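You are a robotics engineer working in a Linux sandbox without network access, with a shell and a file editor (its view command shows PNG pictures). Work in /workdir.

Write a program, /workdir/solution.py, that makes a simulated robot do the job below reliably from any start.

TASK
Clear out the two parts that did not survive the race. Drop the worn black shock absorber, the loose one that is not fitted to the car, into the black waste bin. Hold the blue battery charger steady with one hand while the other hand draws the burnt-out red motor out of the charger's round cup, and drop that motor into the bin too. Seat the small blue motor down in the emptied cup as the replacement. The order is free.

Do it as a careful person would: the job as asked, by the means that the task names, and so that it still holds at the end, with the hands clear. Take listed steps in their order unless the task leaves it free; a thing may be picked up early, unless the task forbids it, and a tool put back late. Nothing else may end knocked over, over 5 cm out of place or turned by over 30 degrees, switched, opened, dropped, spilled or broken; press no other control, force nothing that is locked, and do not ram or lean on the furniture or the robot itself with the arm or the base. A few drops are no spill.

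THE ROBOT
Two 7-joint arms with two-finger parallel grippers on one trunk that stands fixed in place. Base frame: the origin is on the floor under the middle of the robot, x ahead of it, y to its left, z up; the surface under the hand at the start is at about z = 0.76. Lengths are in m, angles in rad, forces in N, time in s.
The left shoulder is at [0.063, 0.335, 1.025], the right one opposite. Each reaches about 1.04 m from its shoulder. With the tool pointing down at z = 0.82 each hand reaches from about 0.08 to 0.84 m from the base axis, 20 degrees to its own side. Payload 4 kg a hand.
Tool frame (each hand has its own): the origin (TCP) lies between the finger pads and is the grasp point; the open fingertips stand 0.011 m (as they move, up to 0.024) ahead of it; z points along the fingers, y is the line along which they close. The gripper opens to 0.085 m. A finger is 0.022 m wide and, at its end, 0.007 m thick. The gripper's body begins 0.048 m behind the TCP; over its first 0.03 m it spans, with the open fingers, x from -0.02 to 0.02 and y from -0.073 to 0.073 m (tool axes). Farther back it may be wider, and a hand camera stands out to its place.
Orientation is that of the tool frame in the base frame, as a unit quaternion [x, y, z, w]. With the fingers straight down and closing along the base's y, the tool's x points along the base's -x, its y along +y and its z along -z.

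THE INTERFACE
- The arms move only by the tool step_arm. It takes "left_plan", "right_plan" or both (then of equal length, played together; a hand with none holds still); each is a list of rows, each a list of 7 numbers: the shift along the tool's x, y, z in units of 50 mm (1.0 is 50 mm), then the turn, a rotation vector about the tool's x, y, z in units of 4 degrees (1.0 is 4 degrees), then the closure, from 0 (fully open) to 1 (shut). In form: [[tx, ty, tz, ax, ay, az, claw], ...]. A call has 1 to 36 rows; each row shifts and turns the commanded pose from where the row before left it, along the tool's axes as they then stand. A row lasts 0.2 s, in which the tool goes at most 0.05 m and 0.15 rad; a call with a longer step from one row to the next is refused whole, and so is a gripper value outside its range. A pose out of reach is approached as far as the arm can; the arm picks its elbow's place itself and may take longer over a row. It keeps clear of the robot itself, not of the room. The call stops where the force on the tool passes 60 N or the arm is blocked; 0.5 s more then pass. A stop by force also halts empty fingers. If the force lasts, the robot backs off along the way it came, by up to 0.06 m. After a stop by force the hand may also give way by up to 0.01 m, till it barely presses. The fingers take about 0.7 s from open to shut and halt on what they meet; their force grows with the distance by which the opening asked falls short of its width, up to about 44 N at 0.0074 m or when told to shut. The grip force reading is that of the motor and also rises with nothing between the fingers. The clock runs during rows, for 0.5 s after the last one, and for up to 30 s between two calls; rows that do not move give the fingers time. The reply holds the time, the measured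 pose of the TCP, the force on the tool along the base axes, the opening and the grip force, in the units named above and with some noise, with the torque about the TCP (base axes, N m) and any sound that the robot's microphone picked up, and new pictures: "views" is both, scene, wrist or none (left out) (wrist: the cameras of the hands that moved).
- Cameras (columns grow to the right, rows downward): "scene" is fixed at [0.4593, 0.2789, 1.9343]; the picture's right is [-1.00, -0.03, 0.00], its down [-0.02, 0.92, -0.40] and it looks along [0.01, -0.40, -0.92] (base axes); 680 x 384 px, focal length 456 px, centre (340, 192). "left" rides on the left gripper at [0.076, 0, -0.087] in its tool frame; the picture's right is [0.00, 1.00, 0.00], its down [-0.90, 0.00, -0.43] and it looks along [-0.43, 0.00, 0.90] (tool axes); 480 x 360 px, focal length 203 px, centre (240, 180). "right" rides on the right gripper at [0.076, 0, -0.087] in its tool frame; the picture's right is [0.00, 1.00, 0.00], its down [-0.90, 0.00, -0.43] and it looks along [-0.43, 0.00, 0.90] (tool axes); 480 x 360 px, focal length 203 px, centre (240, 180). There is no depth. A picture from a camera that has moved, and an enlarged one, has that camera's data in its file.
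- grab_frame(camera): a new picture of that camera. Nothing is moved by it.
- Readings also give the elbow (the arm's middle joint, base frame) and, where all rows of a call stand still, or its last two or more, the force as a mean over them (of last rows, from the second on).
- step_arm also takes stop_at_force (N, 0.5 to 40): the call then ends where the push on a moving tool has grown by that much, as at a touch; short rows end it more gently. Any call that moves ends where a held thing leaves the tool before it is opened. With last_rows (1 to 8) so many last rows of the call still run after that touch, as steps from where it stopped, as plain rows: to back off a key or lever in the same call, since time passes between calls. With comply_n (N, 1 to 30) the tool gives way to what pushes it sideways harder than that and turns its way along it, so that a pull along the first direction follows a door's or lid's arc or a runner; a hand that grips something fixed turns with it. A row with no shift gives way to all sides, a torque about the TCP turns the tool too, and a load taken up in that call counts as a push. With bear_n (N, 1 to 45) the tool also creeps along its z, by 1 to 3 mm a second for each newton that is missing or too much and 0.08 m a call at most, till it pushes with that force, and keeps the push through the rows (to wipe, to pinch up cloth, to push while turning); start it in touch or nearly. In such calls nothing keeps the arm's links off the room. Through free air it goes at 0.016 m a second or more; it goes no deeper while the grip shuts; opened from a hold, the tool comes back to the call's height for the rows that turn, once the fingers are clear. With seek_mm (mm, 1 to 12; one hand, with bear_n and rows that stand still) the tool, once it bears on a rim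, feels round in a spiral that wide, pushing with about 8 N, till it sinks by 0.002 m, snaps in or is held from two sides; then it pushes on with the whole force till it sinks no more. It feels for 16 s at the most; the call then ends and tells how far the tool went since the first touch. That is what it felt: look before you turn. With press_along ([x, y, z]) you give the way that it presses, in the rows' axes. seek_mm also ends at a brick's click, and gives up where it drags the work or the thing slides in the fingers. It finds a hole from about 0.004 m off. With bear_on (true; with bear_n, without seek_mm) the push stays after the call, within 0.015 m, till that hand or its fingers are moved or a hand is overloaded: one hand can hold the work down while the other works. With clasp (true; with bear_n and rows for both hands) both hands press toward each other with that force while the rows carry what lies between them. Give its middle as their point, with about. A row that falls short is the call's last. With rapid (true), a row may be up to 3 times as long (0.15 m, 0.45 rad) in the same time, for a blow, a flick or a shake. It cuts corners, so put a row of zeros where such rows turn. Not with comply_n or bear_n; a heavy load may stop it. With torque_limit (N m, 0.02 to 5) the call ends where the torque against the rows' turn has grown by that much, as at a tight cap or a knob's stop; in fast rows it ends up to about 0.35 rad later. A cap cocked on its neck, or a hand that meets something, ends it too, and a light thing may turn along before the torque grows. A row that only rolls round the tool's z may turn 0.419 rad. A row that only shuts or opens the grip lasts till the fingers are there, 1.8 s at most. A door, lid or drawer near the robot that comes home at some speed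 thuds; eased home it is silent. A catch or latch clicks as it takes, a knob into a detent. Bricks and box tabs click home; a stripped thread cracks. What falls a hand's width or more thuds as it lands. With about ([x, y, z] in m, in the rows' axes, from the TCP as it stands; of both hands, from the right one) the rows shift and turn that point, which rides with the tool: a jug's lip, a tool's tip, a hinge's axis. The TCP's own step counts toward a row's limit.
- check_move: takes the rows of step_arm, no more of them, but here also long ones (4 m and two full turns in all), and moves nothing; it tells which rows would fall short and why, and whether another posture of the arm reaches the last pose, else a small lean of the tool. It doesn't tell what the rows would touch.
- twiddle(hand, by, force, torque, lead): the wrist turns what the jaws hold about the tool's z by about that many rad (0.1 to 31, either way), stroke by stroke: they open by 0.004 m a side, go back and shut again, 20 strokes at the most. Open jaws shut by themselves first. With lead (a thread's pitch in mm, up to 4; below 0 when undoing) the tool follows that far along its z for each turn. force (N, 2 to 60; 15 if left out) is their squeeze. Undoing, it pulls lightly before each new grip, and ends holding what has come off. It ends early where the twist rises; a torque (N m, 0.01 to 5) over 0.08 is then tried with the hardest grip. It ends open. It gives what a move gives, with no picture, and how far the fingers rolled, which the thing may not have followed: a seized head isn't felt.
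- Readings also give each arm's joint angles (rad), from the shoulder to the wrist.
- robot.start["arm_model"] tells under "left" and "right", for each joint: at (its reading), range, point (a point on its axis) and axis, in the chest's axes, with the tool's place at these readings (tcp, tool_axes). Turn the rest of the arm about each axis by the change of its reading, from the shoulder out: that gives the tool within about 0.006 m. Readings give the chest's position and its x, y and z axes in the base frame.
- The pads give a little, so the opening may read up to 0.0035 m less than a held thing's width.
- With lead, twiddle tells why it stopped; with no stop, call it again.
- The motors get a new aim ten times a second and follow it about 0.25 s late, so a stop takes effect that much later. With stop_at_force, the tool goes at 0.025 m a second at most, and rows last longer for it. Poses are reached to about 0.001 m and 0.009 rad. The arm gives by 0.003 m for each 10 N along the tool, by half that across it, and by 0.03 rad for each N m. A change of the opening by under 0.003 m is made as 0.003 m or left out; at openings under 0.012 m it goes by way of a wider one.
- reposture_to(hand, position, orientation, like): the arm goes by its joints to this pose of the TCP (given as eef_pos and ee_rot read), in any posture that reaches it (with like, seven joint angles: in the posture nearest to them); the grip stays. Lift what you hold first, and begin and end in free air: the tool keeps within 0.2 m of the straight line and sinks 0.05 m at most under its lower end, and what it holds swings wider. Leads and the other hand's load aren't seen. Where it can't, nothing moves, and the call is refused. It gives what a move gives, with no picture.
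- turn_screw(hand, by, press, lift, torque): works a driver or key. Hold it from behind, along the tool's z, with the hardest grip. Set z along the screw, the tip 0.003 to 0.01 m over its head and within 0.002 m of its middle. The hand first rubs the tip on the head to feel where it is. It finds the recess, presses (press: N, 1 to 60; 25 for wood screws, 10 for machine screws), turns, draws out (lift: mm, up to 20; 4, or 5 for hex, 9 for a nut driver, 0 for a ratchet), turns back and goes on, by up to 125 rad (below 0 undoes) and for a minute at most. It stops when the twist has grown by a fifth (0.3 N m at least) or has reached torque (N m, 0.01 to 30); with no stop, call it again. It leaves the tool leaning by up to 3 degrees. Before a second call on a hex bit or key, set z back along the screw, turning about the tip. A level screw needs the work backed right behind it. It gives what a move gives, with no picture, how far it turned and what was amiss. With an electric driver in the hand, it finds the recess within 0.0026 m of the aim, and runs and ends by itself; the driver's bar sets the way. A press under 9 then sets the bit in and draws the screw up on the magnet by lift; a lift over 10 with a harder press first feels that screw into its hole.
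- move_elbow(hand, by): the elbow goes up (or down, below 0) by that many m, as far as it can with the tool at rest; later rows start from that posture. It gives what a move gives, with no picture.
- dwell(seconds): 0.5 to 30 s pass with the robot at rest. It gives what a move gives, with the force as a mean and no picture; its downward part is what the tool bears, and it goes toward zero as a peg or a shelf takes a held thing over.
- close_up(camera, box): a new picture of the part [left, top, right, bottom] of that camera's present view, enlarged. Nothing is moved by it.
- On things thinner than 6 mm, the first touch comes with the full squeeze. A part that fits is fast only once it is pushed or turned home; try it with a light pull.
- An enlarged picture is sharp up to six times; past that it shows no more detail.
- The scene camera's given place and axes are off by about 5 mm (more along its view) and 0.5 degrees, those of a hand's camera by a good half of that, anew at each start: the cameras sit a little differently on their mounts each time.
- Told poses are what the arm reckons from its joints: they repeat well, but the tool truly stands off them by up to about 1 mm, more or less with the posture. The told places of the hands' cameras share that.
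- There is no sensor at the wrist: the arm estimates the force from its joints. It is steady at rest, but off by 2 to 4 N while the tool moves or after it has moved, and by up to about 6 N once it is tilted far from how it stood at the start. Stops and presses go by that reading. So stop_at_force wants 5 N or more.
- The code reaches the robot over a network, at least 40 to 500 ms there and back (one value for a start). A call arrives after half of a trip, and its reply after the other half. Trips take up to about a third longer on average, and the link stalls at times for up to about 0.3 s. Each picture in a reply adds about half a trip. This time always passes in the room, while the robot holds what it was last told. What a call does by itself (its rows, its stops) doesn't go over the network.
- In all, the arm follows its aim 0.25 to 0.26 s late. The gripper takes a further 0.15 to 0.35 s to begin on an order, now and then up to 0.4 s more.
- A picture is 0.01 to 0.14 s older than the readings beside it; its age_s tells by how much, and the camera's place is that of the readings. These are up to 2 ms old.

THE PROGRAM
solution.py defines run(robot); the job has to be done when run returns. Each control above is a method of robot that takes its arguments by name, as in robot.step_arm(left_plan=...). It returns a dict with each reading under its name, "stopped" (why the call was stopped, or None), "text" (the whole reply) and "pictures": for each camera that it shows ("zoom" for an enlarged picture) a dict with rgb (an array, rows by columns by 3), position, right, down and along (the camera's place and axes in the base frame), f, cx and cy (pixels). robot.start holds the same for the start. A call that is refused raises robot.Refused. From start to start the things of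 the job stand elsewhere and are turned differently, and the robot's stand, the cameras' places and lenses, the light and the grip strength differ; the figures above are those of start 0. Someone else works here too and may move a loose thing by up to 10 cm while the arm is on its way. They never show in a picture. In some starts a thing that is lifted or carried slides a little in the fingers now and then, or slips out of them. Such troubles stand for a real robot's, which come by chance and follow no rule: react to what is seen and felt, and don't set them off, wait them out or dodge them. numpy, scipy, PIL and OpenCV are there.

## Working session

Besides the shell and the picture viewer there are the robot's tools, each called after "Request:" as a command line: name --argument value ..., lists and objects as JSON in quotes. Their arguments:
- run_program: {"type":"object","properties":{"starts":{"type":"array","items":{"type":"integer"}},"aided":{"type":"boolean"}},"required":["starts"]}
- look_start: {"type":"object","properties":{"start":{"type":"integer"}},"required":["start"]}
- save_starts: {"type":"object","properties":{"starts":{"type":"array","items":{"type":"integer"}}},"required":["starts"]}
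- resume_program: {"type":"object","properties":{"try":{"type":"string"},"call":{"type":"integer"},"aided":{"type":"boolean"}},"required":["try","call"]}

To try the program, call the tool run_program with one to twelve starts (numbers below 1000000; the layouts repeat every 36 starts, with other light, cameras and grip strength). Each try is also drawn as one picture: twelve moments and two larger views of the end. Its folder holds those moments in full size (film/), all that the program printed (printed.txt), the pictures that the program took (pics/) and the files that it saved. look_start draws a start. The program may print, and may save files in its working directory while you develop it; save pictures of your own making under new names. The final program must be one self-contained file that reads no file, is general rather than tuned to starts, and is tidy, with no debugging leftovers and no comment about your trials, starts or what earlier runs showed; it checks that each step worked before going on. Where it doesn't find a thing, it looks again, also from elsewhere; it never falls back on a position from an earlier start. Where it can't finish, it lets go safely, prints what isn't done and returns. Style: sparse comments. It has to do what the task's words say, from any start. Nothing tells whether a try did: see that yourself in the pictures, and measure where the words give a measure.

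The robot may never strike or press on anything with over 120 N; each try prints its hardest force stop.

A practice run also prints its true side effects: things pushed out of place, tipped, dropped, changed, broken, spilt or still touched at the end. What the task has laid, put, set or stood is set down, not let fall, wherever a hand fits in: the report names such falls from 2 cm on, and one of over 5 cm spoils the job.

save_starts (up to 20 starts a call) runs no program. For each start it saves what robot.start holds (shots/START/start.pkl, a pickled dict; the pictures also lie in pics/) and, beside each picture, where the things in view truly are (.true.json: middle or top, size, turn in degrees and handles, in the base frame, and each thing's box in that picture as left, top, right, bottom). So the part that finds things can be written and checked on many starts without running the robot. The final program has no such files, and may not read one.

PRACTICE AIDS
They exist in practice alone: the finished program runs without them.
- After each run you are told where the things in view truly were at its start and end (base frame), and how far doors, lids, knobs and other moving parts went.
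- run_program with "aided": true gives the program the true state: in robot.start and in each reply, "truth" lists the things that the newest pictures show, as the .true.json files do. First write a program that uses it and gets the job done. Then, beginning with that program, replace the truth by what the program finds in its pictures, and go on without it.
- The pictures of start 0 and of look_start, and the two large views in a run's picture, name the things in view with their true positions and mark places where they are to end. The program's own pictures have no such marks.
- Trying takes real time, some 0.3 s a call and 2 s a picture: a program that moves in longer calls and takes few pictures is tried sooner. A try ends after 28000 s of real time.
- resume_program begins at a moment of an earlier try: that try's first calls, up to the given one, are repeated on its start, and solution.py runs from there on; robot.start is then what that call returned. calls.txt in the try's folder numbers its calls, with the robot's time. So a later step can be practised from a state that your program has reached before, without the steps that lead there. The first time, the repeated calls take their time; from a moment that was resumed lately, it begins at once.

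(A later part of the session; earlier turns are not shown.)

```bash
cd /workdir; cat dev/p1_model.py dev/p2_pilot.py
```

```text
"""Bins the worn shock absorber and the red motor, and seats the blue motor in the charger's cup."""
import itertools

import cv2
import numpy as np
from scipy.sparse.csgraph import dijkstra
from scipy.spatial.transform import Rotation

HANDS = ("left", "right")
UP = np.array([0.0, 0.0, 1.0])
TABLE_Z, BOARD_Z, PLATE_Z = 0.76, 0.773, 0.765
OPEN = 0.085
CAMERA = np.array([0.076, 0.0, -0.087])
NAMES = {"red": "red motor", "blue": "blue motor", "shock": "shock absorber", "bin": "waste bin",
         "charger": "charger", "bench": "bench"}

BIN_RADIUS, BIN_FOOT_RADIUS, BIN_TOP = 0.12, 0.097, 1.03
MOTOR_RADIUS, MOTOR_BELL, MOTOR_CAN, MOTOR_SHAFT = 0.018, 0.012, 0.05, 0.066
SHOCK_RADIUS, SHOCK_LENGTH = 0.008, 0.061

# The charger, in its own frame.
DECK_Z, CUP_FLOOR_Z, CUP_RIM_Z, TRAY_RIM_Z = 0.8, 0.802, 0.82, 0.812
DECK = (-0.085, 0.085, -0.075, 0.075)
CUP, DIAL, KEY = np.array([[0.055, -0.022], [-0.045, -0.055], [0.005, -0.056]])
TRAY_WALLS = ((-0.075, 0.075, 0.008, 0.012), (-0.075, 0.075, 0.064, 0.068),
              (-0.075, -0.071, 0.008, 0.068), (0.071, 0.075, 0.008, 0.068))

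# The bench, in the frame of its pit board. Solids are (x0, x1, y0, y1, top).
TABLE = (-0.71, 0.13, -1.5, 0.585)
BOARD = (-0.137, 0.137, -0.17, 0.17)
PLATE = (-0.326, 0.12, -0.527, -0.179)
CAR = (-0.315, 0.065, -0.452, -0.24)
STAND = (0.045, 0.135, -0.14, 0.045)
FIXTURES = (
    (-0.046, 0.126, 0.191, 0.596, 1.06),  # drawer cabinet
    (0.054, 0.128, -0.136, 0.042, 0.83), (0.07, 0.112, -0.136, 0.042, 0.95),  # tool stand
    (-0.005, 0.06, -0.11, -0.03, 0.812), (-0.04, 0.0, -0.052, -0.022, 0.806),  # caliper
    (-0.069, -0.04, -0.035, -0.011, 0.806), (-0.032, 0.015, -0.136, -0.07, 0.78),
    (-0.275, -0.205, -0.43, -0.24, 0.826), (-0.012, 0.06, -0.452, -0.262, 0.826),  # car
    (-0.315, 0.065, -0.39, -0.28, 0.864), (-0.21, 0.0, -0.42, -0.25, 0.79),
    (-0.075, 0.04, -0.63, -0.57, 1.03), (-0.158, -0.112, -0.63, -0.585, 0.872),  # bottles
    (-0.25, -0.19, -0.632, -0.572, 0.82), (-0.41, -0.29, -0.72, -0.568, 0.784),  # cup, packs
    (-0.68, -0.465, -0.718, -0.548, 0.785), (-0.7, 0.13, -1.5, -0.74, 0.9),  # scale, far tools
    (-0.335, -0.195, 0.222, 0.365, 0.793), (-0.42, -0.365, 0.2, 0.428, 0.777),  # sponge, brush
)
LAMP_RING = (-0.068, -0.446, 0.11, 1.225, 1.265)
LAMP_ARM = ((0.06, -0.56, 0.77), (0.088, -0.601, 1.056), (0.2, -0.471, 1.27), (0.03, -0.455, 1.25))


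def unit(v):
    return v / np.linalg.norm(v, axis=-1, keepdims=True)


def turn(axis, angle):
    return Rotation.from_rotvec(np.multiply.outer(angle, axis)).as_matrix()


def heading(angle):
    return np.stack([np.cos(angle), np.sin(angle), np.zeros_like(angle)], -1)


def leaning(azimuth, tilt, roll=0.0):
    """Tool axes with the fingers tilted from straight down toward the azimuth, camera outward."""
    return turn(UP, azimuth) @ turn([0, -1, 0], tilt) @ np.diag([1.0, -1, -1]) @ turn(UP, roll)


def upright(x, y, z, yaw=0.0):
    """A pose is a position and a rotation."""
    return np.array([x, y, z]), turn(UP, yaw)


def yaw_of(pose):
    return np.arctan2(pose[1][1, 0], pose[1][0, 0])


def placed(pose, xy):
    return np.asarray(xy) @ pose[1][:2, :2].T + pose[0][:2]


def local(pose, points):
    return (points[..., :2] - pose[0][:2]) @ pose[1][:2, :2]


def ramp(x, zero, one):
    return np.clip((x - zero) / (one - zero), 0, 1)


def grid(*ranges):
    return [g.ravel() for g in np.meshgrid(*ranges, indexing="ij")]


def within(rect, xy, margin=0.0):
    x, y = xy[..., 0], xy[..., 1]
    return (x > rect[0] - margin) & (x < rect[1] + margin) & (y > rect[2] - margin) & (y < rect[3] + margin)


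def box(pose, x0, x1, y0, y1, top, bottom=0.7):
    middle = placed(pose, [(x0 + x1) / 2, (y0 + y1) / 2])
    return [*middle, yaw_of(pose), (x1 - x0) / 2, (y1 - y0) / 2, 0.0, bottom, top]


def post(xy, radius, top, bottom=0.7):
    return [xy[0], xy[1], 0.0, 0.0, 0.0, radius, bottom, top]


def distance_to(solids, points):
    """Distance from each point to the nearest of the upright boxes, posts and tubes (radius below 0)."""
    x, y, z = (np.ascontiguousarray(points[..., i], np.float32) for i in range(3))
    nearest = np.full(x.shape, 9.0, np.float32)
    for cx, cy, yaw, hx, hy, radius, bottom, top in np.asarray(solids, np.float32):
        c, s, dx, dy = np.cos(yaw), np.sin(yaw), x - cx, y - cy
        u, v = np.abs(c * dx + s * dy) - hx, np.abs(c * dy - s * dx) - hy
        side = np.sqrt(np.maximum(u, 0) ** 2 + np.maximum(v, 0) ** 2) + np.minimum(np.maximum(u, v), 0) - abs(radius)
        side = side if radius >= 0 else np.abs(side) - 0.012
        over = np.maximum(z - top, bottom - z)
        outside = np.sqrt(np.maximum(side, 0) ** 2 + np.maximum(over, 0) ** 2)
        np.minimum(nearest, outside + np.minimum(np.maximum(side, over), 0), out=nearest)
    return nearest


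def bench_solids(pose):
    solids = [box(pose, *TABLE, TABLE_Z), box(pose, *BOARD, BOARD_Z), box(pose, *PLATE, PLATE_Z)]
    solids += [box(pose, *fixture) for fixture in FIXTURES]
    solids.append(post(placed(pose, LAMP_RING[:2]), LAMP_RING[2], LAMP_RING[4], LAMP_RING[3]))
    for a, b in itertools.pairwise(np.array(LAMP_ARM)):
        solids += [post(placed(pose, p[:2]), 0.03, p[2] + 0.03, p[2] - 0.03) for p in np.linspace(a, b, 6)[1:]]
    return solids


def bin_solids(pose):
    return [post(pose[0], BIN_RADIUS + 0.004, BIN_TOP, 0.88), post(pose[0], 0.112, 0.88, 0.82), post(pose[0], 0.104, 0.82)]


def bin_wall_solids(pose):
    return [post(pose[0], -0.117, BIN_TOP + 0.005, 0.97), post(pose[0], -0.112, 0.97, 0.9), post(pose[0], -0.106, 0.9)]


def charger_solids(pose):
    return [box(pose, *DECK, DECK_Z), *(box(pose, *wall, TRAY_RIM_Z) for wall in TRAY_WALLS),
            post(placed(pose, CUP), 0.024, CUP_RIM_Z), post(placed(pose, DIAL), 0.014, 0.82),
            post(placed(pose, KEY), 0.012, 0.81)]


def motor_solids(pose):
    base, axis = pose[0], pose[1][:, 2]
    if axis[2] > 0.95:
        return [post(base, MOTOR_RADIUS, base[2] + MOTOR_CAN), post(base, 0.005, base[2] + MOTOR_SHAFT)]
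    level, run = upright(*base, np.arctan2(axis[1], axis[0])), np.hypot(*axis[:2])
    top = base[2] + MOTOR_RADIUS * run + max(0, axis[2]) * MOTOR_CAN
    return [box(level, 0, MOTOR_CAN * run, -MOTOR_RADIUS, MOTOR_RADIUS, top - 0.008),
            box(level, 0, MOTOR_CAN * run, -0.012, 0.012, top)]


def shock_solids(pose):
    return [post(pose[0] + pose[1][:, 2] * along, radius, pose[0][2] + radius) for along, radius in
            ((-0.027, 0.003), (-0.016, 0.008), (-0.008, 0.007), (0, 0.007), (0.008, 0.007), (0.014, 0.007), (0.027, 0.003))]


SOLIDS = {"bench": bench_solids, "bin": bin_solids, "charger": charger_solids,
          "red": motor_solids, "blue": motor_solids, "shock": shock_solids}


def tip_reach(width):
    """How far the fingertips stand ahead of the TCP at this opening."""
    return np.sqrt(0.0575 ** 2 - (0.037 - (OPEN - width) / 2) ** 2) - 0.033


def hand_balls(width):
    """The hand as balls (x, y, z, radius, wanted clearance) in the tool frame."""
    half, tip, swing = width / 2, tip_reach(width), 0.8 * (1 - width / OPEN)
    knuckle = np.array([0.0306 + 0.0315 * np.cos(swing), -0.092 + 0.0315 * np.sin(swing)])
    joint = np.array([half + 0.024, tip - 0.052])
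    finger = [(x, half + 0.004, tip - back, 0.004, 0.0) for x in (-0.007, 0.007) for back in (0.004, 0.014)]
    finger += [(x, half + 0.007, tip - 0.028, 0.008, 0.002) for x in (-0.005, 0.005)]
    finger += [(0, half + 0.011, tip - 0.046, 0.014, 0.003), (0, 0.02, -0.072, 0.025, 0.004)]
    finger += [(0, *p, 0.011, 0.004) for p in (joint, (joint + knuckle) / 2, knuckle)]
    balls = finger + [(x, -y, z, r, c) for x, y, z, r, c in finger]
    balls += [(0, 0, z, 0.042, 0.008) for z in (-0.127, -0.165, -0.2, -0.235, -0.27)]
    balls += [(-0.04, 0, -0.102, 0.025, 0.006), (0.081, 0, -0.101, 0.022, 0.006)]
    balls += [(0.064, y, -0.156, 0.021, 0.008) for y in (-0.03, 0, 0.03)]
    return np.array(balls)


class Arm:
    """Kinematics of one arm, for many postures at once."""

    def __init__(self, model, chest, axes):
        self.at, self.limits = np.array(model["at"]), np.array(model["range"])
        self.points = np.array(model["point"]) @ axes + chest
        self.axes = unit(np.array(model["axis"]) @ axes)
        self.tcp = np.array(model["tcp"]) @ axes + chest
        self.tool = Rotation.from_matrix((np.array(model["tool_axes"]) @ axes).T).as_matrix()
        self.skew = np.cross(np.eye(3)[None], self.axes[:, None])
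        self.shoulder = self.points[1]

    def forward(self, q):
        """TCP, tool axes, joint points and joint axes."""
        angle = (np.atleast_2d(q) - self.at)[..., None, None]
        spins = np.eye(3) + np.sin(angle) * self.skew + (1 - np.cos(angle)) * (self.skew @ self.skew)
        points, axes = np.empty((2, len(angle), 7, 3))
        points[:, 0], axes[:, 0], frame = self.points[0], self.axes[0], spins[:, 0]
        for j in range(1, 7):
            points[:, j] = points[:, j - 1] + frame @ (self.points[j] - self.points[j - 1])
            axes[:, j] = frame @ self.axes[j]
            frame = frame @ spins[:, j]
        return points[:, 6] + frame @ (self.tcp - self.points[6]), frame @ self.tool, points, axes

    def inverse(self, q, position, rotation, rounds, damping=1e-5):
        """Least joint motion from q toward the poses, as the robot does it; also tells which are reached."""
        for done in range(rounds + 1):
            p, r, points, axes = self.forward(q)
            twist = Rotation.from_matrix(rotation @ r.transpose(0, 2, 1)).as_rotvec()
            error = np.hstack([position - p, twist])
            if done == rounds:
                return q, (np.linalg.norm(error[:, :3], axis=1) < 0.001) & (np.linalg.norm(twist, axis=1) < 0.01)
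            jt = np.concatenate([np.cross(axes, p[:, None] - points), axes], 2)
            step = (jt @ np.linalg.solve(jt.transpose(0, 2, 1) @ jt + damping * np.eye(6), error[..., None]))[..., 0]
            step *= np.minimum(1, 0.5 / (np.abs(step).max(1, keepdims=True) + 1e-9))
            q = np.clip(q + step, *self.limits.T)

    def postures(self, position, rotation, swivels=(-0.8, 0.0, 0.8)):
        """Elbow-up postures that reach the poses, and the index of the pose that each belongs to."""
        wrist = position - 0.31 * rotation[:, :, 2] - self.shoulder
        span = np.linalg.norm(wrist, axis=1)
        near = np.flatnonzero((span < 0.732) & (span > 0.26))
        if not len(near):
            return np.empty((0, 7)), near
        index = np.repeat(near, 2 * len(swivels))
        swivel = np.tile(np.repeat(swivels, 2), len(near))
        wrist, span = wrist[index], span[index]
        line = wrist / span[:, None]
        side = unit(np.cross(line, UP))
        out = np.cross(side, line) * np.cos(swivel)[:, None] + side * np.sin(swivel)[:, None]
        along = (0.4208 ** 2 - 0.3143 ** 2 + span ** 2) / (2 * span)
        elbow = line * along[:, None] + out * np.sqrt(0.4208 ** 2 - along ** 2)[:, None]
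        q = np.tile([0.0, 0.6, 0.0, 1.0, 0.0, 1.0, 0.0], (len(index), 1))
        q[1::2, 5] = -1.0
        links = (unit(elbow), unit(wrist - elbow), rotation[index, :, 2])
        for j, link in zip((0, 2, 4), links):
            for k in (j, j + 1):
                _, r, points, axes = self.forward(q)
                now = r[:, :, 2] if j == 4 else points[:, j + 3] - points[:, j + 1]
                q[:, k] += angle_about(axes[:, k], now, link)
        _, r, _, axes = self.forward(q)
        q[:, 6] += angle_about(axes[:, 6], r[:, :, 0], rotation[index, :, 0])
        q = np.clip((q + np.pi) % (2 * np.pi) - np.pi, *self.limits.T)
        q, reached = self.inverse(q, position[index], rotation[index], 5, 1e-4)
        return q[reached], index[reached]

    def follow(self, q, positions, rotations):
        """Postures (posture, step, joint) along tool paths, and which paths can be followed."""
        trail, good = [], np.ones(len(q), bool)
        for k in range(positions.shape[1]):
            after, reached = self.inverse(q, positions[:, k], rotations[:, k], 2)
            good &= reached & (np.abs(after - q).max(1) < 0.45)
            q = after
            trail.append(q)
        return np.stack(trail, 1), good

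    def slack(self, q):
        """Distance from the nearest joint limit."""
        return np.minimum(q - self.limits[:, 0], self.limits[:, 1] - q).min(-1)

    def body(self, q, balls):
        """Centres, radii and wanted clearances of the balls that stand for the arm and its hand."""
        p, r, points, _ = self.forward(q)
        shoulder, elbow, wrist = points[:, 1, None], points[:, 3, None], points[:, 5, None]
        upper = shoulder + (elbow - shoulder) * np.linspace(0.2, 1, 8)[:, None]
        fore = elbow + (wrist - elbow) * np.linspace(0.15, 1, 7)[:, None]
        hand = p[:, None] + balls[:, :3] @ r.transpose(0, 2, 1)
        radii = np.r_[[0.053] * 6, 0.058, 0.066, 0.056, [0.046] * 4, 0.05, 0.056, balls[:, 3]]
        return np.concatenate([upper, fore, hand], 1), radii, np.r_[[0.012] * 15, balls[:, 4]]


def angle_about(axis, a, b):
    a, b = (v - axis * (v * axis).sum(-1, keepdims=True) for v in (a, b))
    return np.arctan2((np.cross(a, b) * axis).sum(-1), (a * b).sum(-1))


def gap_between(centres, radii, other, other_radii):
    """Least distance between each of many sets of balls and one other set."""
    a, b = centres.astype(np.float32), other.astype(np.float32)
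    square = (a * a).sum(-1)[..., None] + (b * b).sum(-1) - 2 * a @ b.T
    return ((np.sqrt(np.maximum(square, 0)) - other_radii.astype(np.float32)).min(-1) - radii).min(-1)


class Trouble(Exception):
    """A step that did not work; it may be tried anew."""


class NoWay(Trouble):
    """No clear move was found, and none was made."""


class Missing(Trouble):
    """A thing was searched for in vain."""


class Upset(Trouble):
    """The thing was moved, or has slipped out of the fingers."""


def other(hand):
    return HANDS[hand == "left"]


def between(p0, r0, p1, r1, shares):
    """Poses (pose, step) at these shares of the straight way from one pose to another."""
    p0, p1 = np.broadcast_arrays(np.atleast_2d(p0), np.atleast_2d(p1))
    r0, r1 = (np.array(np.broadcast_to(r, (len(p0), 3, 3))) for r in (r0, r1))
    twist = Rotation.from_matrix(r0.transpose(0, 2, 1) @ r1).as_rotvec()[:, None] * shares[:, None]
    turned = Rotation.from_rotvec(twist.reshape(-1, 3)).as_matrix().reshape(len(p0), -1, 3, 3)
    return p0[:, None] + (p1 - p0)[:, None] * shares[:, None], r0[:, None] @ turned


def joint_line(a, b):
    return np.linspace(a, b, int(np.max(np.abs(b - a) * [1, 1, 0.8, 0.8, 0.5, 0.5, 0.2]) / 0.025) + 2)


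class Pilot:
    """Moves the arms clear of the room and of each other."""

    def __init__(self, robot):
        self.robot, self.state = robot, robot.start
        chest, axes = np.array(self.state["chest position"]), np.array(self.state["chest axes"])
        self.arms = {h: Arm(robot.start["arm_model"][h], chest, axes) for h in HANDS}
        self.aim = {h: self.pose(h) for h in HANDS}
        self.claw = dict.fromkeys(HANDS, 0.0)
        self.load = {h: np.empty((0, 5)) for h in HANDS}
        self.busy = None
        self.trunk = [post(self.arms[h].points[0], 0.045, 1.0) for h in HANDS]
        self.trunk += [post(chest[:2] - [0.08, 0], 0.05, 1.9), post(chest[:2] - [0.03, 0], 0.13, 1.9, 1.58)]
        self.random = np.random.default_rng(0)

    def pose(self, hand):
        return np.array(self.state[hand + "_eef_pos"]), Rotation.from_quat(self.state[hand + "_ee_rot"]).as_matrix()

    def joints(self, hand):
        return np.array(self.state[hand + "_joint angles"])

    def width(self, hand):
        return float(np.clip(self.state[hand + "_width"], 0, OPEN))

    def force(self, hand):
        return np.array(self.state[hand + "_force"])

    def balls(self, hand):
        return np.vstack([hand_balls(self.width(hand)), self.load[hand]])

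    def body(self, hand, q=None):
        return self.arms[hand].body(self.joints(hand) if q is None else q, self.balls(hand))

    def clearance(self, hand, q, solids, balls=None, both=None):
        """Room to spare in each posture. The other arm counts when it is busy, or as told."""
        flat = np.reshape(q, (-1, 7))
        centres, radii, wanted = self.arms[hand].body(flat, self.balls(hand) if balls is None else balls)
        spare = (distance_to(solids, centres) - radii - wanted).min(1)
        spare = np.minimum(spare, (distance_to(self.trunk, centres[:, 8:]) - radii[8:]).min(1) - 0.02)
        if self.busy == other(hand) if both is None else both:
            mate, mate_radii, _ = self.body(other(hand))
            spare = np.minimum(spare, gap_between(centres, radii, mate[0], mate_radii) - 0.012)
        return spare.reshape(np.shape(q)[:-1])

    def call(self, tool, **arguments):
        try:
            reply = getattr(self.robot, tool)(**arguments)
        except self.robot.Refused as refusal:
            raise NoWay(f"{tool} was refused: {refusal}") from None
        if "left_eef_pos" in reply:
            self.state = reply
        return reply

    def rows(self, hand, positions, rotations, **options):
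        """Steps through the poses, a row each. Returns why it stopped early, if it did."""
        for first in range(0, len(positions), 36):
            (p, r), plan = self.aim[hand], []
            for p1, r1 in zip(positions[first:first + 36], rotations[first:first + 36]):
                twist = np.degrees(Rotation.from_matrix(r.T @ r1).as_rotvec()) / 4
                plan.append([float(v) for v in (*(r.T @ (p1 - p) / 0.05), *twist, self.claw[hand])])
                p, r = p1, r1
            stopped = self.call("step_arm", **{hand + "_plan": plan}, views="none", **options)["stopped"]
            short = "short" in self.state["text"]
            self.aim[hand] = self.pose(hand) if stopped or short or "bear_n" in options else (p, r)
            if stopped:
                return stopped
        return None

    def glide(self, hand, stations, pace=0.03, **options):
        """Straight moves through (position, rotation) stations, eased at their ends."""
        positions, rotations = [], []
        for (p0, r0), (p1, r1) in itertools.pairwise([self.aim[hand], *stations]):
            length = max(np.linalg.norm(p1 - p0) / pace, Rotation.from_matrix(r0.T @ r1).magnitude() / 0.11)
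            count = int(1.3 * length) + 1
            shares = np.arange(1, count + 1) / count
            p, r = between(p0, r0, p1, r1, shares - 0.3 * np.sin(2 * np.pi * shares) / (2 * np.pi))
            positions += list(p[0])
            rotations += list(r[0])
        return self.rows(hand, positions, rotations, **options)

    def shift(self, hand, by, pace=0.03, **options):
        return self.glide(hand, [(self.aim[hand][0] + by, self.aim[hand][1])], pace, **options)

    def stay(self, hand, count=1, **options):
        return self.rows(hand, [self.aim[hand][0]] * count, [self.aim[hand][1]] * count, **options)

    def grip(self, hand, width):
        self.claw[hand] = float(1 - width / OPEN)
        self.stay(hand)
        return self.width(hand)

    def bear(self, hand, force, count=4, **options):
        down = [float(v) for v in self.aim[hand][1].T @ -UP]
        return self.stay(hand, count, bear_n=force, press_along=down, **options)

    def route(self, hand, goal, solids, both):
        """Joint-space corners of a clear way to the goal posture, or None."""
        arm, start = self.arms[hand], self.joints(hand)
        nodes = start + (goal - start) * self.random.uniform(0, 1, (900, 1))
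        nodes += self.random.normal(size=nodes.shape) * self.random.uniform(0.05, 0.7, (900, 1))
        nodes[:, 1] -= self.random.uniform(0, 0.4, 900)
        nodes = nodes[arm.slack(nodes) > 0.1]
        room = self.clearance(hand, nodes, solids, both=both)
        ends = self.clearance(hand, [start, goal], solids, both=both)
        for margin in (0.035, 0.015, 0.0):
            corners = np.vstack([start, goal, nodes[room > margin + 0.01][:250]])
            cost = np.linalg.norm((corners[:, None] - corners) * [1, 1, 0.7, 0.7, 0.4, 0.4, 0.2], axis=2) + 0.15
            tried = {}
            for _ in range(120):
                before = dijkstra(cost, indices=1, return_predecessors=True)[1]
                if before[0] < 0:
                    break
                way = [0]
                while way[-1] != 1:
                    way.append(before[way[-1]])
                for edge in itertools.pairwise(way):
                    if edge not in tried:
                        line = joint_line(*corners[list(edge)])
                        off = np.linalg.norm(line[:, None] - corners[:2], axis=2)
                        wanted = np.minimum(margin, (ends - 0.003 + 0.04 * off).min(1))
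                        tried[edge] = np.all(self.clearance(hand, line, solids, both=both) >= wanted)
                    if not tried[edge]:
                        cost[edge] = cost[edge[::-1]] = 0
                        break
                else:
                    return corners[way]
        return None

    def swing(self, hand, a, b, depth=0):
        """Goes from posture a to b by the joints, in halves where that is too wide a move for one call."""
        p, r, _, _ = self.arms[hand].forward(np.linspace(a, b, 15))
        stray = np.linalg.norm(p - np.linspace(p[0], p[-1], 15), axis=1).max()
        if depth == 4 or (stray < 0.1 and p[:, 2].min() > min(p[0, 2], p[-1, 2]) - 0.03):
            try:
                stopped = self.call("reposture_to", hand=hand, position=p[-1].tolist(), like=b.tolist(),
                                    orientation=Rotation.from_matrix(r[-1]).as_quat().tolist())["stopped"]
            except NoWay:
                if depth == 4:
                    raise
            else:
                self.aim[hand] = self.pose(hand) if stopped else (p[-1], r[-1])
                if stopped:
                    raise Trouble(f"the {hand} arm was stopped: {stopped}")
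                return
        self.swing(hand, a, (a + b) / 2, depth + 1)
        self.swing(hand, (a + b) / 2, b, depth + 1)

    def travel(self, hand, goal, solids, then=()):
        """Goes to a posture through free air; the other arm makes way for that and for the postures in then."""
        ahead = np.reshape([goal, *then], (-1, 7))
        way = None
        if self.busy == other(hand) or self.clearance(hand, ahead, solids[:0], both=True).min() > 0.05:
            way = self.route(hand, goal, solids, True)
        if way is None and self.busy is None:
            way = self.route(hand, goal, solids, False)
            if way is not None:
                swept = np.vstack([joint_line(a, b) for a, b in itertools.pairwise(way)] + [ahead])
                self.make_way(other(hand), swept, solids)
        if way is None:
            raise NoWay(f"there is no clear way for the {hand} arm")
        for a, b in itertools.pairwise(way):
            self.swing(hand, a, b)

    def make_way(self, hand, swept, solids):
        """Parks this arm, if it is in the way of the postures that the other one is going to pass."""
        mate, radii, _ = self.body(other(hand), swept[np.linspace(0, len(swept) - 1, 24).astype(int)])
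        mate = mate.reshape(-1, 3), np.tile(radii, 24)
        if gap_between(*self.body(hand)[:2], *mate)[0] < 0.04:
            self.park(hand, solids, mate)

    def park(self, hand, solids, mate=None):
        """Raises the hand beside its shoulder, away from the other arm or from the balls in mate."""
        arm, side = self.arms[hand], 1 if hand == "left" else -1
        if mate is None:
            centres, radii, _ = self.body(other(hand))
            mate = centres[0], radii
        bearing, reach, height, spin, tilt = grid(side * np.radians(np.arange(-20, 121, 20)), [0.28, 0.38], [1.2, 1.3, 1.4],
                                                  np.radians([-120, -60, 0, 60, 120]), [0, 0.6])
        spots = arm.shoulder * [1, 1, 0] + heading(bearing) * (reach + 0.3 * tilt)[:, None] + UP * height[:, None]
        q, _ = arm.postures(spots, leaning(bearing, tilt, spin), (0.0, -0.6 * side, 0.6 * side))
        room = np.minimum(gap_between(*self.body(hand, q)[:2], *mate), self.clearance(hand, q, solids, both=True))
        merit = 20 * np.minimum(room, 0.12) - np.linalg.norm((q - self.joints(hand)) * 0.5, axis=1)
        for k in [k for k in np.argsort(-merit) if room[k] > 0.025 and arm.slack(q[k]) > 0.1][:40:8]:
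            way = self.route(hand, q[k], solids, True)
            if way is not None:
                for a, b in itertools.pairwise(way):
                    self.swing(hand, a, b)
                return
        raise NoWay(f"the {hand} arm cannot make way")
```

```bash
cd /workdir; cat dev/p3_vision.py
```

```text
def drum(kind, radius, z0, z1, centre=(0.0, 0.0), top_radius=None):
    ring = heading(np.arange(32) * np.pi / 16)
    return kind, np.vstack([ring * radius + [*centre, z0], ring * (top_radius or radius) + [*centre, z1]])


def slab(kind, x0, x1, y0, y1, z0, z1=None):
    return kind, np.array(list(itertools.product((x0, x1), (y0, y1), (z0, z0 if z1 is None else z1))))


def joined(*parts):
    return parts[0][0], np.vstack([corners for _, corners in parts])


def motor_looks(colour):
    return [joined(drum(colour, 0.018, 0.013, 0.048), drum(colour, 0.015, 0.013, 0.0508)), drum("bell", 0.017, 0, 0.01),
            drum("any", 0.0178, 0.01, 0.013), drum("any", 0.0065, 0.0508, 0.0535), drum("any", 0.0016, 0.0535, 0.066)]


# How the things look: convex parts in the thing's frame, each with its kind of colour, the main one first.
LOOKS = {
    "bench": [slab("rough", -0.85, 0.27, -1.2, 0.72, -0.001), slab("plain", *TABLE, 0.0),
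              slab("rough", -0.265, 0.037, -0.517, -0.183, 0.005), slab("dark", -0.68, -0.465, -0.718, -0.548, 0.02),
              slab("deck", -0.357, -0.122, 0.415, 0.582, 0.003), slab("green", -0.333, -0.267, 0.258, 0.355, 0.03),
              slab("dark", -0.418, -0.368, 0.203, 0.26, 0.01), slab("brass", -0.41, -0.365, -0.72, -0.585, 0.02),
              slab("green", -0.338, -0.293, -0.71, -0.575, 0.02), slab("any", -0.046, 0.126, 0.191, 0.596, 0.0, 0.3),
              slab("any", 0.054, 0.128, -0.136, 0.042, 0.0, 0.15), slab("any", -0.71, 0.13, -1.5, -0.75, 0.001)],
    "bin": [drum("dark", BIN_FOOT_RADIUS, 0.0, BIN_TOP - TABLE_Z, top_radius=BIN_RADIUS)],
    "charger": [joined(slab("deck", -0.085, 0.085, -0.072, 0.072, -0.04, 0.0),
                       slab("deck", -0.082, 0.082, -0.075, 0.075, -0.04, 0.0)),
                slab("brass", -0.069, -0.047, 0.024, 0.052, 0.0), slab("brass", 0.047, 0.069, 0.024, 0.052, 0.0),
                slab("dark", -0.0727, 0.0077, -0.0262, -0.0024, 0.0), *(slab("dark", *wall, 0.0, 0.0115) for wall in TRAY_WALLS),
                drum("dark", 0.0118, 0.0, 0.0155, DIAL), drum("cup", 0.0236, 0.0, 0.018, CUP)],
    "red": motor_looks("red"),
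    "blue": motor_looks("blue"),
    "shock": [drum("plum", 0.006, -0.01, 0.016), drum("dim", 0.0078, -0.0225, -0.01), drum("dim", 0.0035, -0.03, -0.0225),
              drum("dim", 0.007, 0.016, 0.019), drum("gold", 0.0028, 0.021, 0.03)],
}
# The mix of red, green and blue in which each kind stands out.
CONTRAST = {"deck": (-1, 0, 1), "dark": (-0.3, -0.3, -0.3), "cup": (-0.3, -0.3, -0.3), "bell": (-0.3, -0.3, -0.3),
            "brass": (1, 0.5, -0.5),
            "red": (1, -1, 0), "blue": (-0.3, -1, 1.1), "dim": (-0.3, -0.3, -0.3), "plum": (0.2, -1, 0.2),
            "gold": (0.5, 0.5, -1)}


def middle_of(name):
    return LOOKS[name][0][1].mean(0)


def sort_colours(colour):
    """How much each pixel of a white-balanced picture is of each kind of colour."""
    red, green, blue = cv2.split(np.log(colour + 0.06))
    warm, cool, light = red - green, blue - green, colour.max(2)
    lit = ramp(light, 0.08, 0.16)
    kinds = {
        "dark": ramp(light, 0.38, 0.26),
        "dim": ramp(light, 0.7, 0.55),
        "plain": ramp(np.hypot(warm, cool), 0.16, 0.1) * ramp(light, 0.58, 0.72),
        "deck": ramp(cool - warm, 0.12, 0.24) * ramp(cool, 0.02, 0.08) * ramp(cool, 0.36, 0.28) * lit,
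        "blue": ramp(cool, 0.26, 0.34) * ramp(warm, -0.05, -0.15) * lit,
        "red": ramp(warm, 0.35, 0.55) * ramp(cool, -0.4, -0.28) * lit,
        "green": ramp(warm, -0.15, -0.3) * ramp(cool, -0.05, -0.15) * lit,
        "gold": ramp(cool, -0.15, -0.3) * ramp(warm, -0.15, -0.05) * lit,
        "plum": ramp(warm + cool, 0.12, 0.25) * ramp(abs(warm - 0.25), 0.5, 0.38) * ramp(cool, -0.08, -0.02) * lit,
    }
    kinds["brass"] = np.maximum(kinds["gold"] * ramp(cool, -0.28, -0.38), ramp(light, 1.15, 1.3))
    kinds["cup"] = np.max([kinds[k] for k in ("dark", "red", "blue", "brass")], axis=0)
    kinds["bell"] = np.maximum(kinds["dark"], kinds["gold"]) * (1 - kinds["red"]) * (1 - kinds["blue"])
    kinds["rough"] = 1 - kinds["plain"]
    return kinds


def fill(image, polygon, value):
    cv2.fillConvexPoly(image, np.round(np.clip(polygon, -1e4, 1e4) * 16).astype(np.int32), value, shift=4)


def sample(image, pixels):
    return cv2.remap(image, pixels.astype(np.float32), None, cv2.INTER_LINEAR)


def rings(centres, radii):
    """Directions that graze the balls, seen from the origin."""
    distance = np.linalg.norm(centres, axis=1, keepdims=True)
    line, sine = centres / distance, np.minimum(radii[:, None] / distance, 0.99)
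    side = unit(np.cross(line, [0.6, 0.8, 0.01]))
    angle = np.arange(16)[:, None, None] * np.pi / 8
    rim = line * np.sqrt(1 - sine ** 2) + sine * (side * np.cos(angle) + np.cross(line, side) * np.sin(angle))
    return rim.transpose(1, 0, 2)


class View:
    """A picture with its camera, sorted by colour, and without the robot's own parts."""

    def __init__(self, picture, white, centres, radii):
        self.eye, self.f = np.array(picture["position"]), picture["f"]
        self.axes = np.array([picture[key] for key in ("right", "down", "along")])
        self.centre = np.array([picture["cx"], picture["cy"]]) - 0.5
        colour = cv2.GaussianBlur(np.array(picture["rgb"], np.float32), (0, 0), 0.7)
        self.size = np.array(colour.shape[1::-1])
        self.free = np.ones(colour.shape[:2], np.float32)
        for rim in rings(centres - self.eye, radii):
            if (rim @ self.axes[2]).min() > 0.02:
                fill(self.free, self.project(self.eye + rim), 0)
        self.white = self.bench_colour(colour) if white is None else white
        self.colour = (colour / self.white).astype(np.float32)
        self.kinds = sort_colours(self.colour)
        self.match = {kind: (share - 0.4) / 0.6 * self.free for kind, share in self.kinds.items()}

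    def bench_colour(self, colour):
        x, y = np.meshgrid(np.arange(0.25, 0.95, 0.01), np.arange(-0.5, 0.5, 0.01))
        pixels = self.project(np.dstack([x, y, 0 * x + TABLE_Z]))
        seen = sample(colour, pixels)[sample(self.free, pixels) > 0.9]
        seen = seen if len(seen) > 300 else colour.reshape(-1, 3)
        seen = seen[np.argsort(seen.sum(1))]
        return np.median(seen[int(0.65 * len(seen)):int(0.92 * len(seen))], axis=0)

    def project(self, points):
        ahead = (points - self.eye) @ self.axes.T
        return self.f * ahead[..., :2] / np.maximum(ahead[..., 2:], 0.004) + self.centre

    def on_level(self, pixel, z):
        ray = np.r_[(pixel - self.centre) / self.f, 1] @ self.axes
        return self.eye + ray * (z - self.eye[2]) / min(ray[2], -1e-3)

    def outlines(self, name, pose):
        """Kind, corners and their pixels of each part's outline, the rearmost part first."""
        height, found = (self.eye - pose[0]) @ pose[1][:, 2], []
        for kind, corners in sorted(LOOKS[name], key=lambda part: -abs(height - part[1][:, 2].mean())):
            pixels = self.project(corners @ pose[1].T + pose[0])
            hull = cv2.convexHull(pixels.astype(np.float32), returnPoints=False)[:, 0]
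            found.append((kind, corners[hull], pixels[hull]))
        return found

    def likeness(self, name, pose):
        """How well the thing in this pose explains the picture (up to 1), and the share of it that is in view."""
        outlines = self.outlines(name, pose)
        pixels = np.vstack([outline[2] for outline in outlines])
        span = np.ptp(pixels, axis=0).max()
        if span > 4 * self.size[0] or span < 4 or np.any(pixels.max(0) < 0) or np.any(pixels.min(0) > self.size):
            return 0.0, 0.0
        step = max(span / 70, 0.5)
        corner, count = pixels.min(0) - 6 * step, (np.ptp(pixels, axis=0) / step + 13).astype(int)
        label = np.zeros(count[::-1], np.uint8)
        for k, (_, _, polygon) in enumerate(outlines):
            fill(label, (polygon - corner) / step, k + 1)
        warp = np.array([[step, 0, corner[0]], [0, step, corner[1]]])

        def crop(image):
            return cv2.warpAffine(image, warp, tuple(count), flags=cv2.INTER_LINEAR | cv2.WARP_INVERSE_MAP)

        free, outside = crop(self.free), cv2.dilate(label, np.ones((3, 3))) == 0
        total, area, seen = 0.0, 0.0, free[label > 0].mean()
        for kind in {outline[0] for outline in outlines} - {"any"}:
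            mask = np.array([False] + [outline[0] == kind for outline in outlines])[label]
            if mask.any():
                around = (cv2.dilate(np.uint8(mask), np.ones((11, 11))) > 0) & ~mask
                spill = (crop(self.kinds[kind]) * outside * free)[around].sum() / (free[around].sum() + 1)
                weight = {"gold": 3, "dim": 0.4}.get(kind, 1)
                total += weight * (crop(self.match[kind])[mask].sum() - spill * free[mask].sum())
                area += weight * free[mask].sum()
                if kind == LOOKS[name][0][0]:
                    seen = min(seen, free[mask].mean())
        return total / (area + 1), seen

    def edges(self, name, pose, reach):
        """Points on the thing's outlines, their normals in the picture, and the pixels of the edges found there."""
        outlines = self.outlines(name, pose)
        label = np.zeros(self.size[::-1], np.float32)
        for k, (_, _, polygon) in enumerate(outlines):
            fill(label, polygon, k + 1)
        kinds = np.array(["any"] + [outline[0] for outline in outlines])
        mixes = np.array([CONTRAST.get(kind, (0, 0, 0)) for kind in kinds], float)
        points, normals, owners = [], [], []
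        for k, (_, corners, polygon) in enumerate(outlines):
            sides = np.roll(polygon, -1, 0) - polygon
            lengths = np.linalg.norm(sides, axis=1)
            run = np.r_[0, np.cumsum(lengths)]
            place = np.interp(np.arange(1, run[-1], 3), run, np.arange(len(run)))
            side = place.astype(int)
            points.append(corners[side] + (np.roll(corners, -1, 0) - corners)[side] * (place - side)[:, None])
            normals.append(sides[side, ::-1] * [1, -1] / lengths[side, None])
            owners.append(np.full(len(side), k + 1))
        pixels = self.project(np.vstack(points) @ pose[1].T + pose[0])
        shown = np.all((pixels > 0) & (pixels < self.size), axis=1)
        points, normals, owners = (np.concatenate(part)[shown] for part in (points, normals, owners))
        pixels = pixels[shown]
        if not shown.any():
            return points, normals, pixels
        offsets = np.arange(-reach - 1, reach + 1.1, 0.5)
        lines = pixels[:, None] + normals[:, None] * offsets[:, None]
        inner, outer = cv2.remap(label, (pixels[:, None] + normals[:, None] * [[-1.5], [1.5]]).astype(np.float32),
                                 None, cv2.INTER_NEAREST).astype(int).T
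        mix = mixes[inner] - mixes[outer]
        profile = (sample(self.colour, lines) * mix[:, None]).sum(2)
        slope = profile[:, :-4] - profile[:, 4:]
        peak = np.argmax(slope * np.exp(-0.5 * (offsets[2:-2] / reach) ** 2), axis=1).clip(1, slope.shape[1] - 2)
        before, top, after = (slope[np.arange(len(peak)), peak + k] for k in (-1, 0, 1))
        good = (inner == owners) & (outer < owners) & (sample(self.free, lines).min(1) > 0.9)
        good &= (top > 0.035) & (top >= before) & (top >= after)
        found = offsets[peak + 2] + 0.25 * (after - before) / np.maximum(2 * top - before - after, 1e-6)
        return points[good], normals[good], (pixels + normals * found[:, None])[good]

    def fit(self, name, pose, give, axes=np.eye(3), reach=0.005):
        """Lays the thing's outlines on the picture's edges; give is its freedom along and about the axes."""
        middle = middle_of(name)
        scale = self.f / np.linalg.norm(pose[0] - self.eye)

        def moved(x):
            rotation = Rotation.from_rotvec(axes @ (x[3:] * give[3:])).as_matrix() @ pose[1]
            return pose[0] + axes @ (x[:3] * give[:3]) + (pose[1] - rotation) @ middle, rotation

        def misses(x):
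            p, r = moved(x)
            return ((self.project(points @ r.T + p) - pixels) * normals).sum(1)

        x, give = np.zeros(6), np.array(give)
        for share in (1, 0.7, 0.4, 0.2, 0.1):
            width = max(reach * scale * share, 2.0)
            points, normals, pixels = self.edges(name, moved(x), int(np.ceil(width)))
            if len(points) < 12:
                break
            for _ in range(3):
                miss = misses(x)
                slopes = np.array([misses(x + 1e-3 * e) - miss for e in np.eye(6)]) * 1e3
                weighted = slopes * min(1, 40 / len(miss)) / (0.3 * width) ** 2 / (1 + (miss / (0.4 * width)) ** 2) ** 2
                x = x - np.linalg.solve(weighted @ slopes.T + np.eye(6), weighted @ miss + x)
        return moved(x)

    def blobs(self, kind, z):
        """Pixels at the middle of the larger patches of a kind of colour that lie over the floor."""
        mask = cv2.morphologyEx(np.uint8(self.kinds[kind] * self.free > 0.5), cv2.MORPH_CLOSE, np.ones((3, 3)))
        _, _, stats, middles = cv2.connectedComponentsWithStats(mask)
        return [pixel for pixel, area in zip(middles[1:], stats[1:, 4]) if area >= 8
                and area * (np.linalg.norm(self.on_level(pixel, z) - self.eye) / self.f) ** 2 > 8e-5]


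def likeness(views, name, pose):
    scores, shares = np.array([view.likeness(name, pose) for view in views]).T
    return scores @ shares / max(shares.sum(), 0.5 if name in ("bin", "charger") else 0.9)


def polish(views, name, pose, step, swing=0.0, shares=(1, 0.5, 0.25)):
    """Shifts and turns the thing on its level for as long as that makes it more like the pictures."""
    best, moves = likeness(views, name, pose), np.eye(3 if swing else 2, 3) * [step, step, swing]
    for share in shares:
        for _ in range(8):
            pivot = pose[1] @ middle_of(name)
            tries = [(pose[0] + [x, y, 0] + pivot - turn(UP, yaw) @ pivot, turn(UP, yaw) @ pose[1])
                     for x, y, yaw in np.vstack([moves, -moves]) * share]
            scores = [likeness(views, name, candidate) for candidate in tries]
            if max(scores) <= best:
                break
            best, pose = max(scores), tries[np.argmax(scores)]
    return best, pose


def overlay(views, name, z, level, cell, yaws, most=3):
    """Scores and poses at height z in which the thing's top view lies best on the pictures, flattened to a level."""
    half = int(max(np.abs(corners[:, :2]).max() for _, corners in LOOKS[name]) * 1.1 / cell) + 1
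    xs, ys = np.arange(-half, 1.3 / cell + half) * cell, np.arange(-0.9 / cell - half, 0.9 / cell + half) * cell
    x, y = np.meshgrid(xs, ys)
    pixels = [view.project(np.dstack([x, y, 0 * x + level])) for view in views]
    kinds = sorted({kind for kind, _ in LOOKS[name]} - {"any"})
    plans = {kind: sum(sample(view.match[kind], at) for view, at in zip(views, pixels)) for kind in kinds}
    scores = []
    for yaw in yaws:
        label = np.zeros((2 * half + 1, 2 * half + 1), np.uint8)
        for kind, corners in LOOKS[name]:
            polygon = cv2.convexHull(np.float32(corners @ turn(UP, yaw)[:2].T / cell + half))
            fill(label, polygon, kinds.index(kind) + 1 if kind in kinds else 0)
        masks = [np.float32(label == k + 1) for k in range(len(kinds))]
        scores.append(sum(cv2.matchTemplate(plans[kind], mask, cv2.TM_CCORR) / np.sqrt(mask.sum() + 1)
                          for kind, mask in zip(kinds, masks)))
    scores, poses = np.array(scores), []
    for _ in range(most):
        k, row, column = np.unravel_index(np.argmax(scores), scores.shape)
        poses.append((scores[k, row, column], upright(xs[column + half], ys[row + half], z, yaws[k])))
        alike = np.cos(yaws - yaws[k]) > 0.8
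        scores[alike, max(row - half // 2, 0):row + half // 2, max(column - half // 2, 0):column + half // 2] = -np.inf
    return poses


def rests(name, level):
    """Ways in which a small thing may rest: its rotation, and the height of its main part over the surface."""
    def tipped(tilt, count):
        return turn(UP, np.arange(count) * 2 * np.pi / count) @ turn([0, 1, 0], tilt)

    if name == "shock":
        return [(r, SHOCK_RADIUS) for r in tipped(np.pi / 2, 20)]
    askew_in_cup = [(r, 0.038) for r in tipped(0.75, 10)] if level == DECK_Z else []
    return [(np.eye(3), 0.032), *((r, MOTOR_RADIUS) for r in tipped(np.pi / 2, 12)), *askew_in_cup]


def pointing(axis):
    return Rotation.align_vectors([axis], [UP])[0].as_matrix()


def best_first(found):
    return sorted(found, key=lambda entry: -entry[0])


def mount_error(view, tool, width):
    """How far a hand's camera sits from its told place, in the tool frame, judged by the finger pads."""
    y, tip = width / 2, tip_reach(width)
    # The ends of each edge of a pad, and the direction of its lighter side.
    edges = np.array([[(0.011, y + 0.0014, tip - 0.035), (0.011, y + 0.0014, tip - 0.002), (0, 1, 0)],
                      [(0.011, y + 0.0075, tip - 0.035), (0.011, y + 0.0075, tip - 0.018), (0, -1, 0)],
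                      [(0.011, y + 0.002, tip - 0.0375), (0.011, y + 0.007, tip - 0.0375), (0, 0, 1)],
                      [(-0.011, y, tip - 0.035), (-0.011, y, tip - 0.004), (0, -1, 0)],
                      [(-0.008, y, tip), (0.009, y, tip), (0, -1, 0)]])
    edges = np.vstack([edges, edges * [1, -1, 1]])
    points = np.linspace(edges[:, 0], edges[:, 1], 7)
    lighter, darker = ((points + side * edges[:, 2]).reshape(-1, 3) for side in (0.0008, -0.0008))
    light, error = np.log(view.colour.mean(2) + 0.05), np.zeros(3)
    for step in (0.001, 0.0002):
        errors = error + np.transpose(grid(np.arange(-11, 12), np.arange(-11, 12), np.arange(-18, 19))) * step @ view.axes
        a, b = (sample(light, view.project(tool[0] + side @ tool[1].T - errors[:, None])) for side in (lighter, darker))
        contrast = np.tanh((a - b) / 0.35).mean(1)
        error = errors[np.argmax(contrast)]
    return error @ tool[1] if contrast.max() > 0.5 else np.zeros(3)
```

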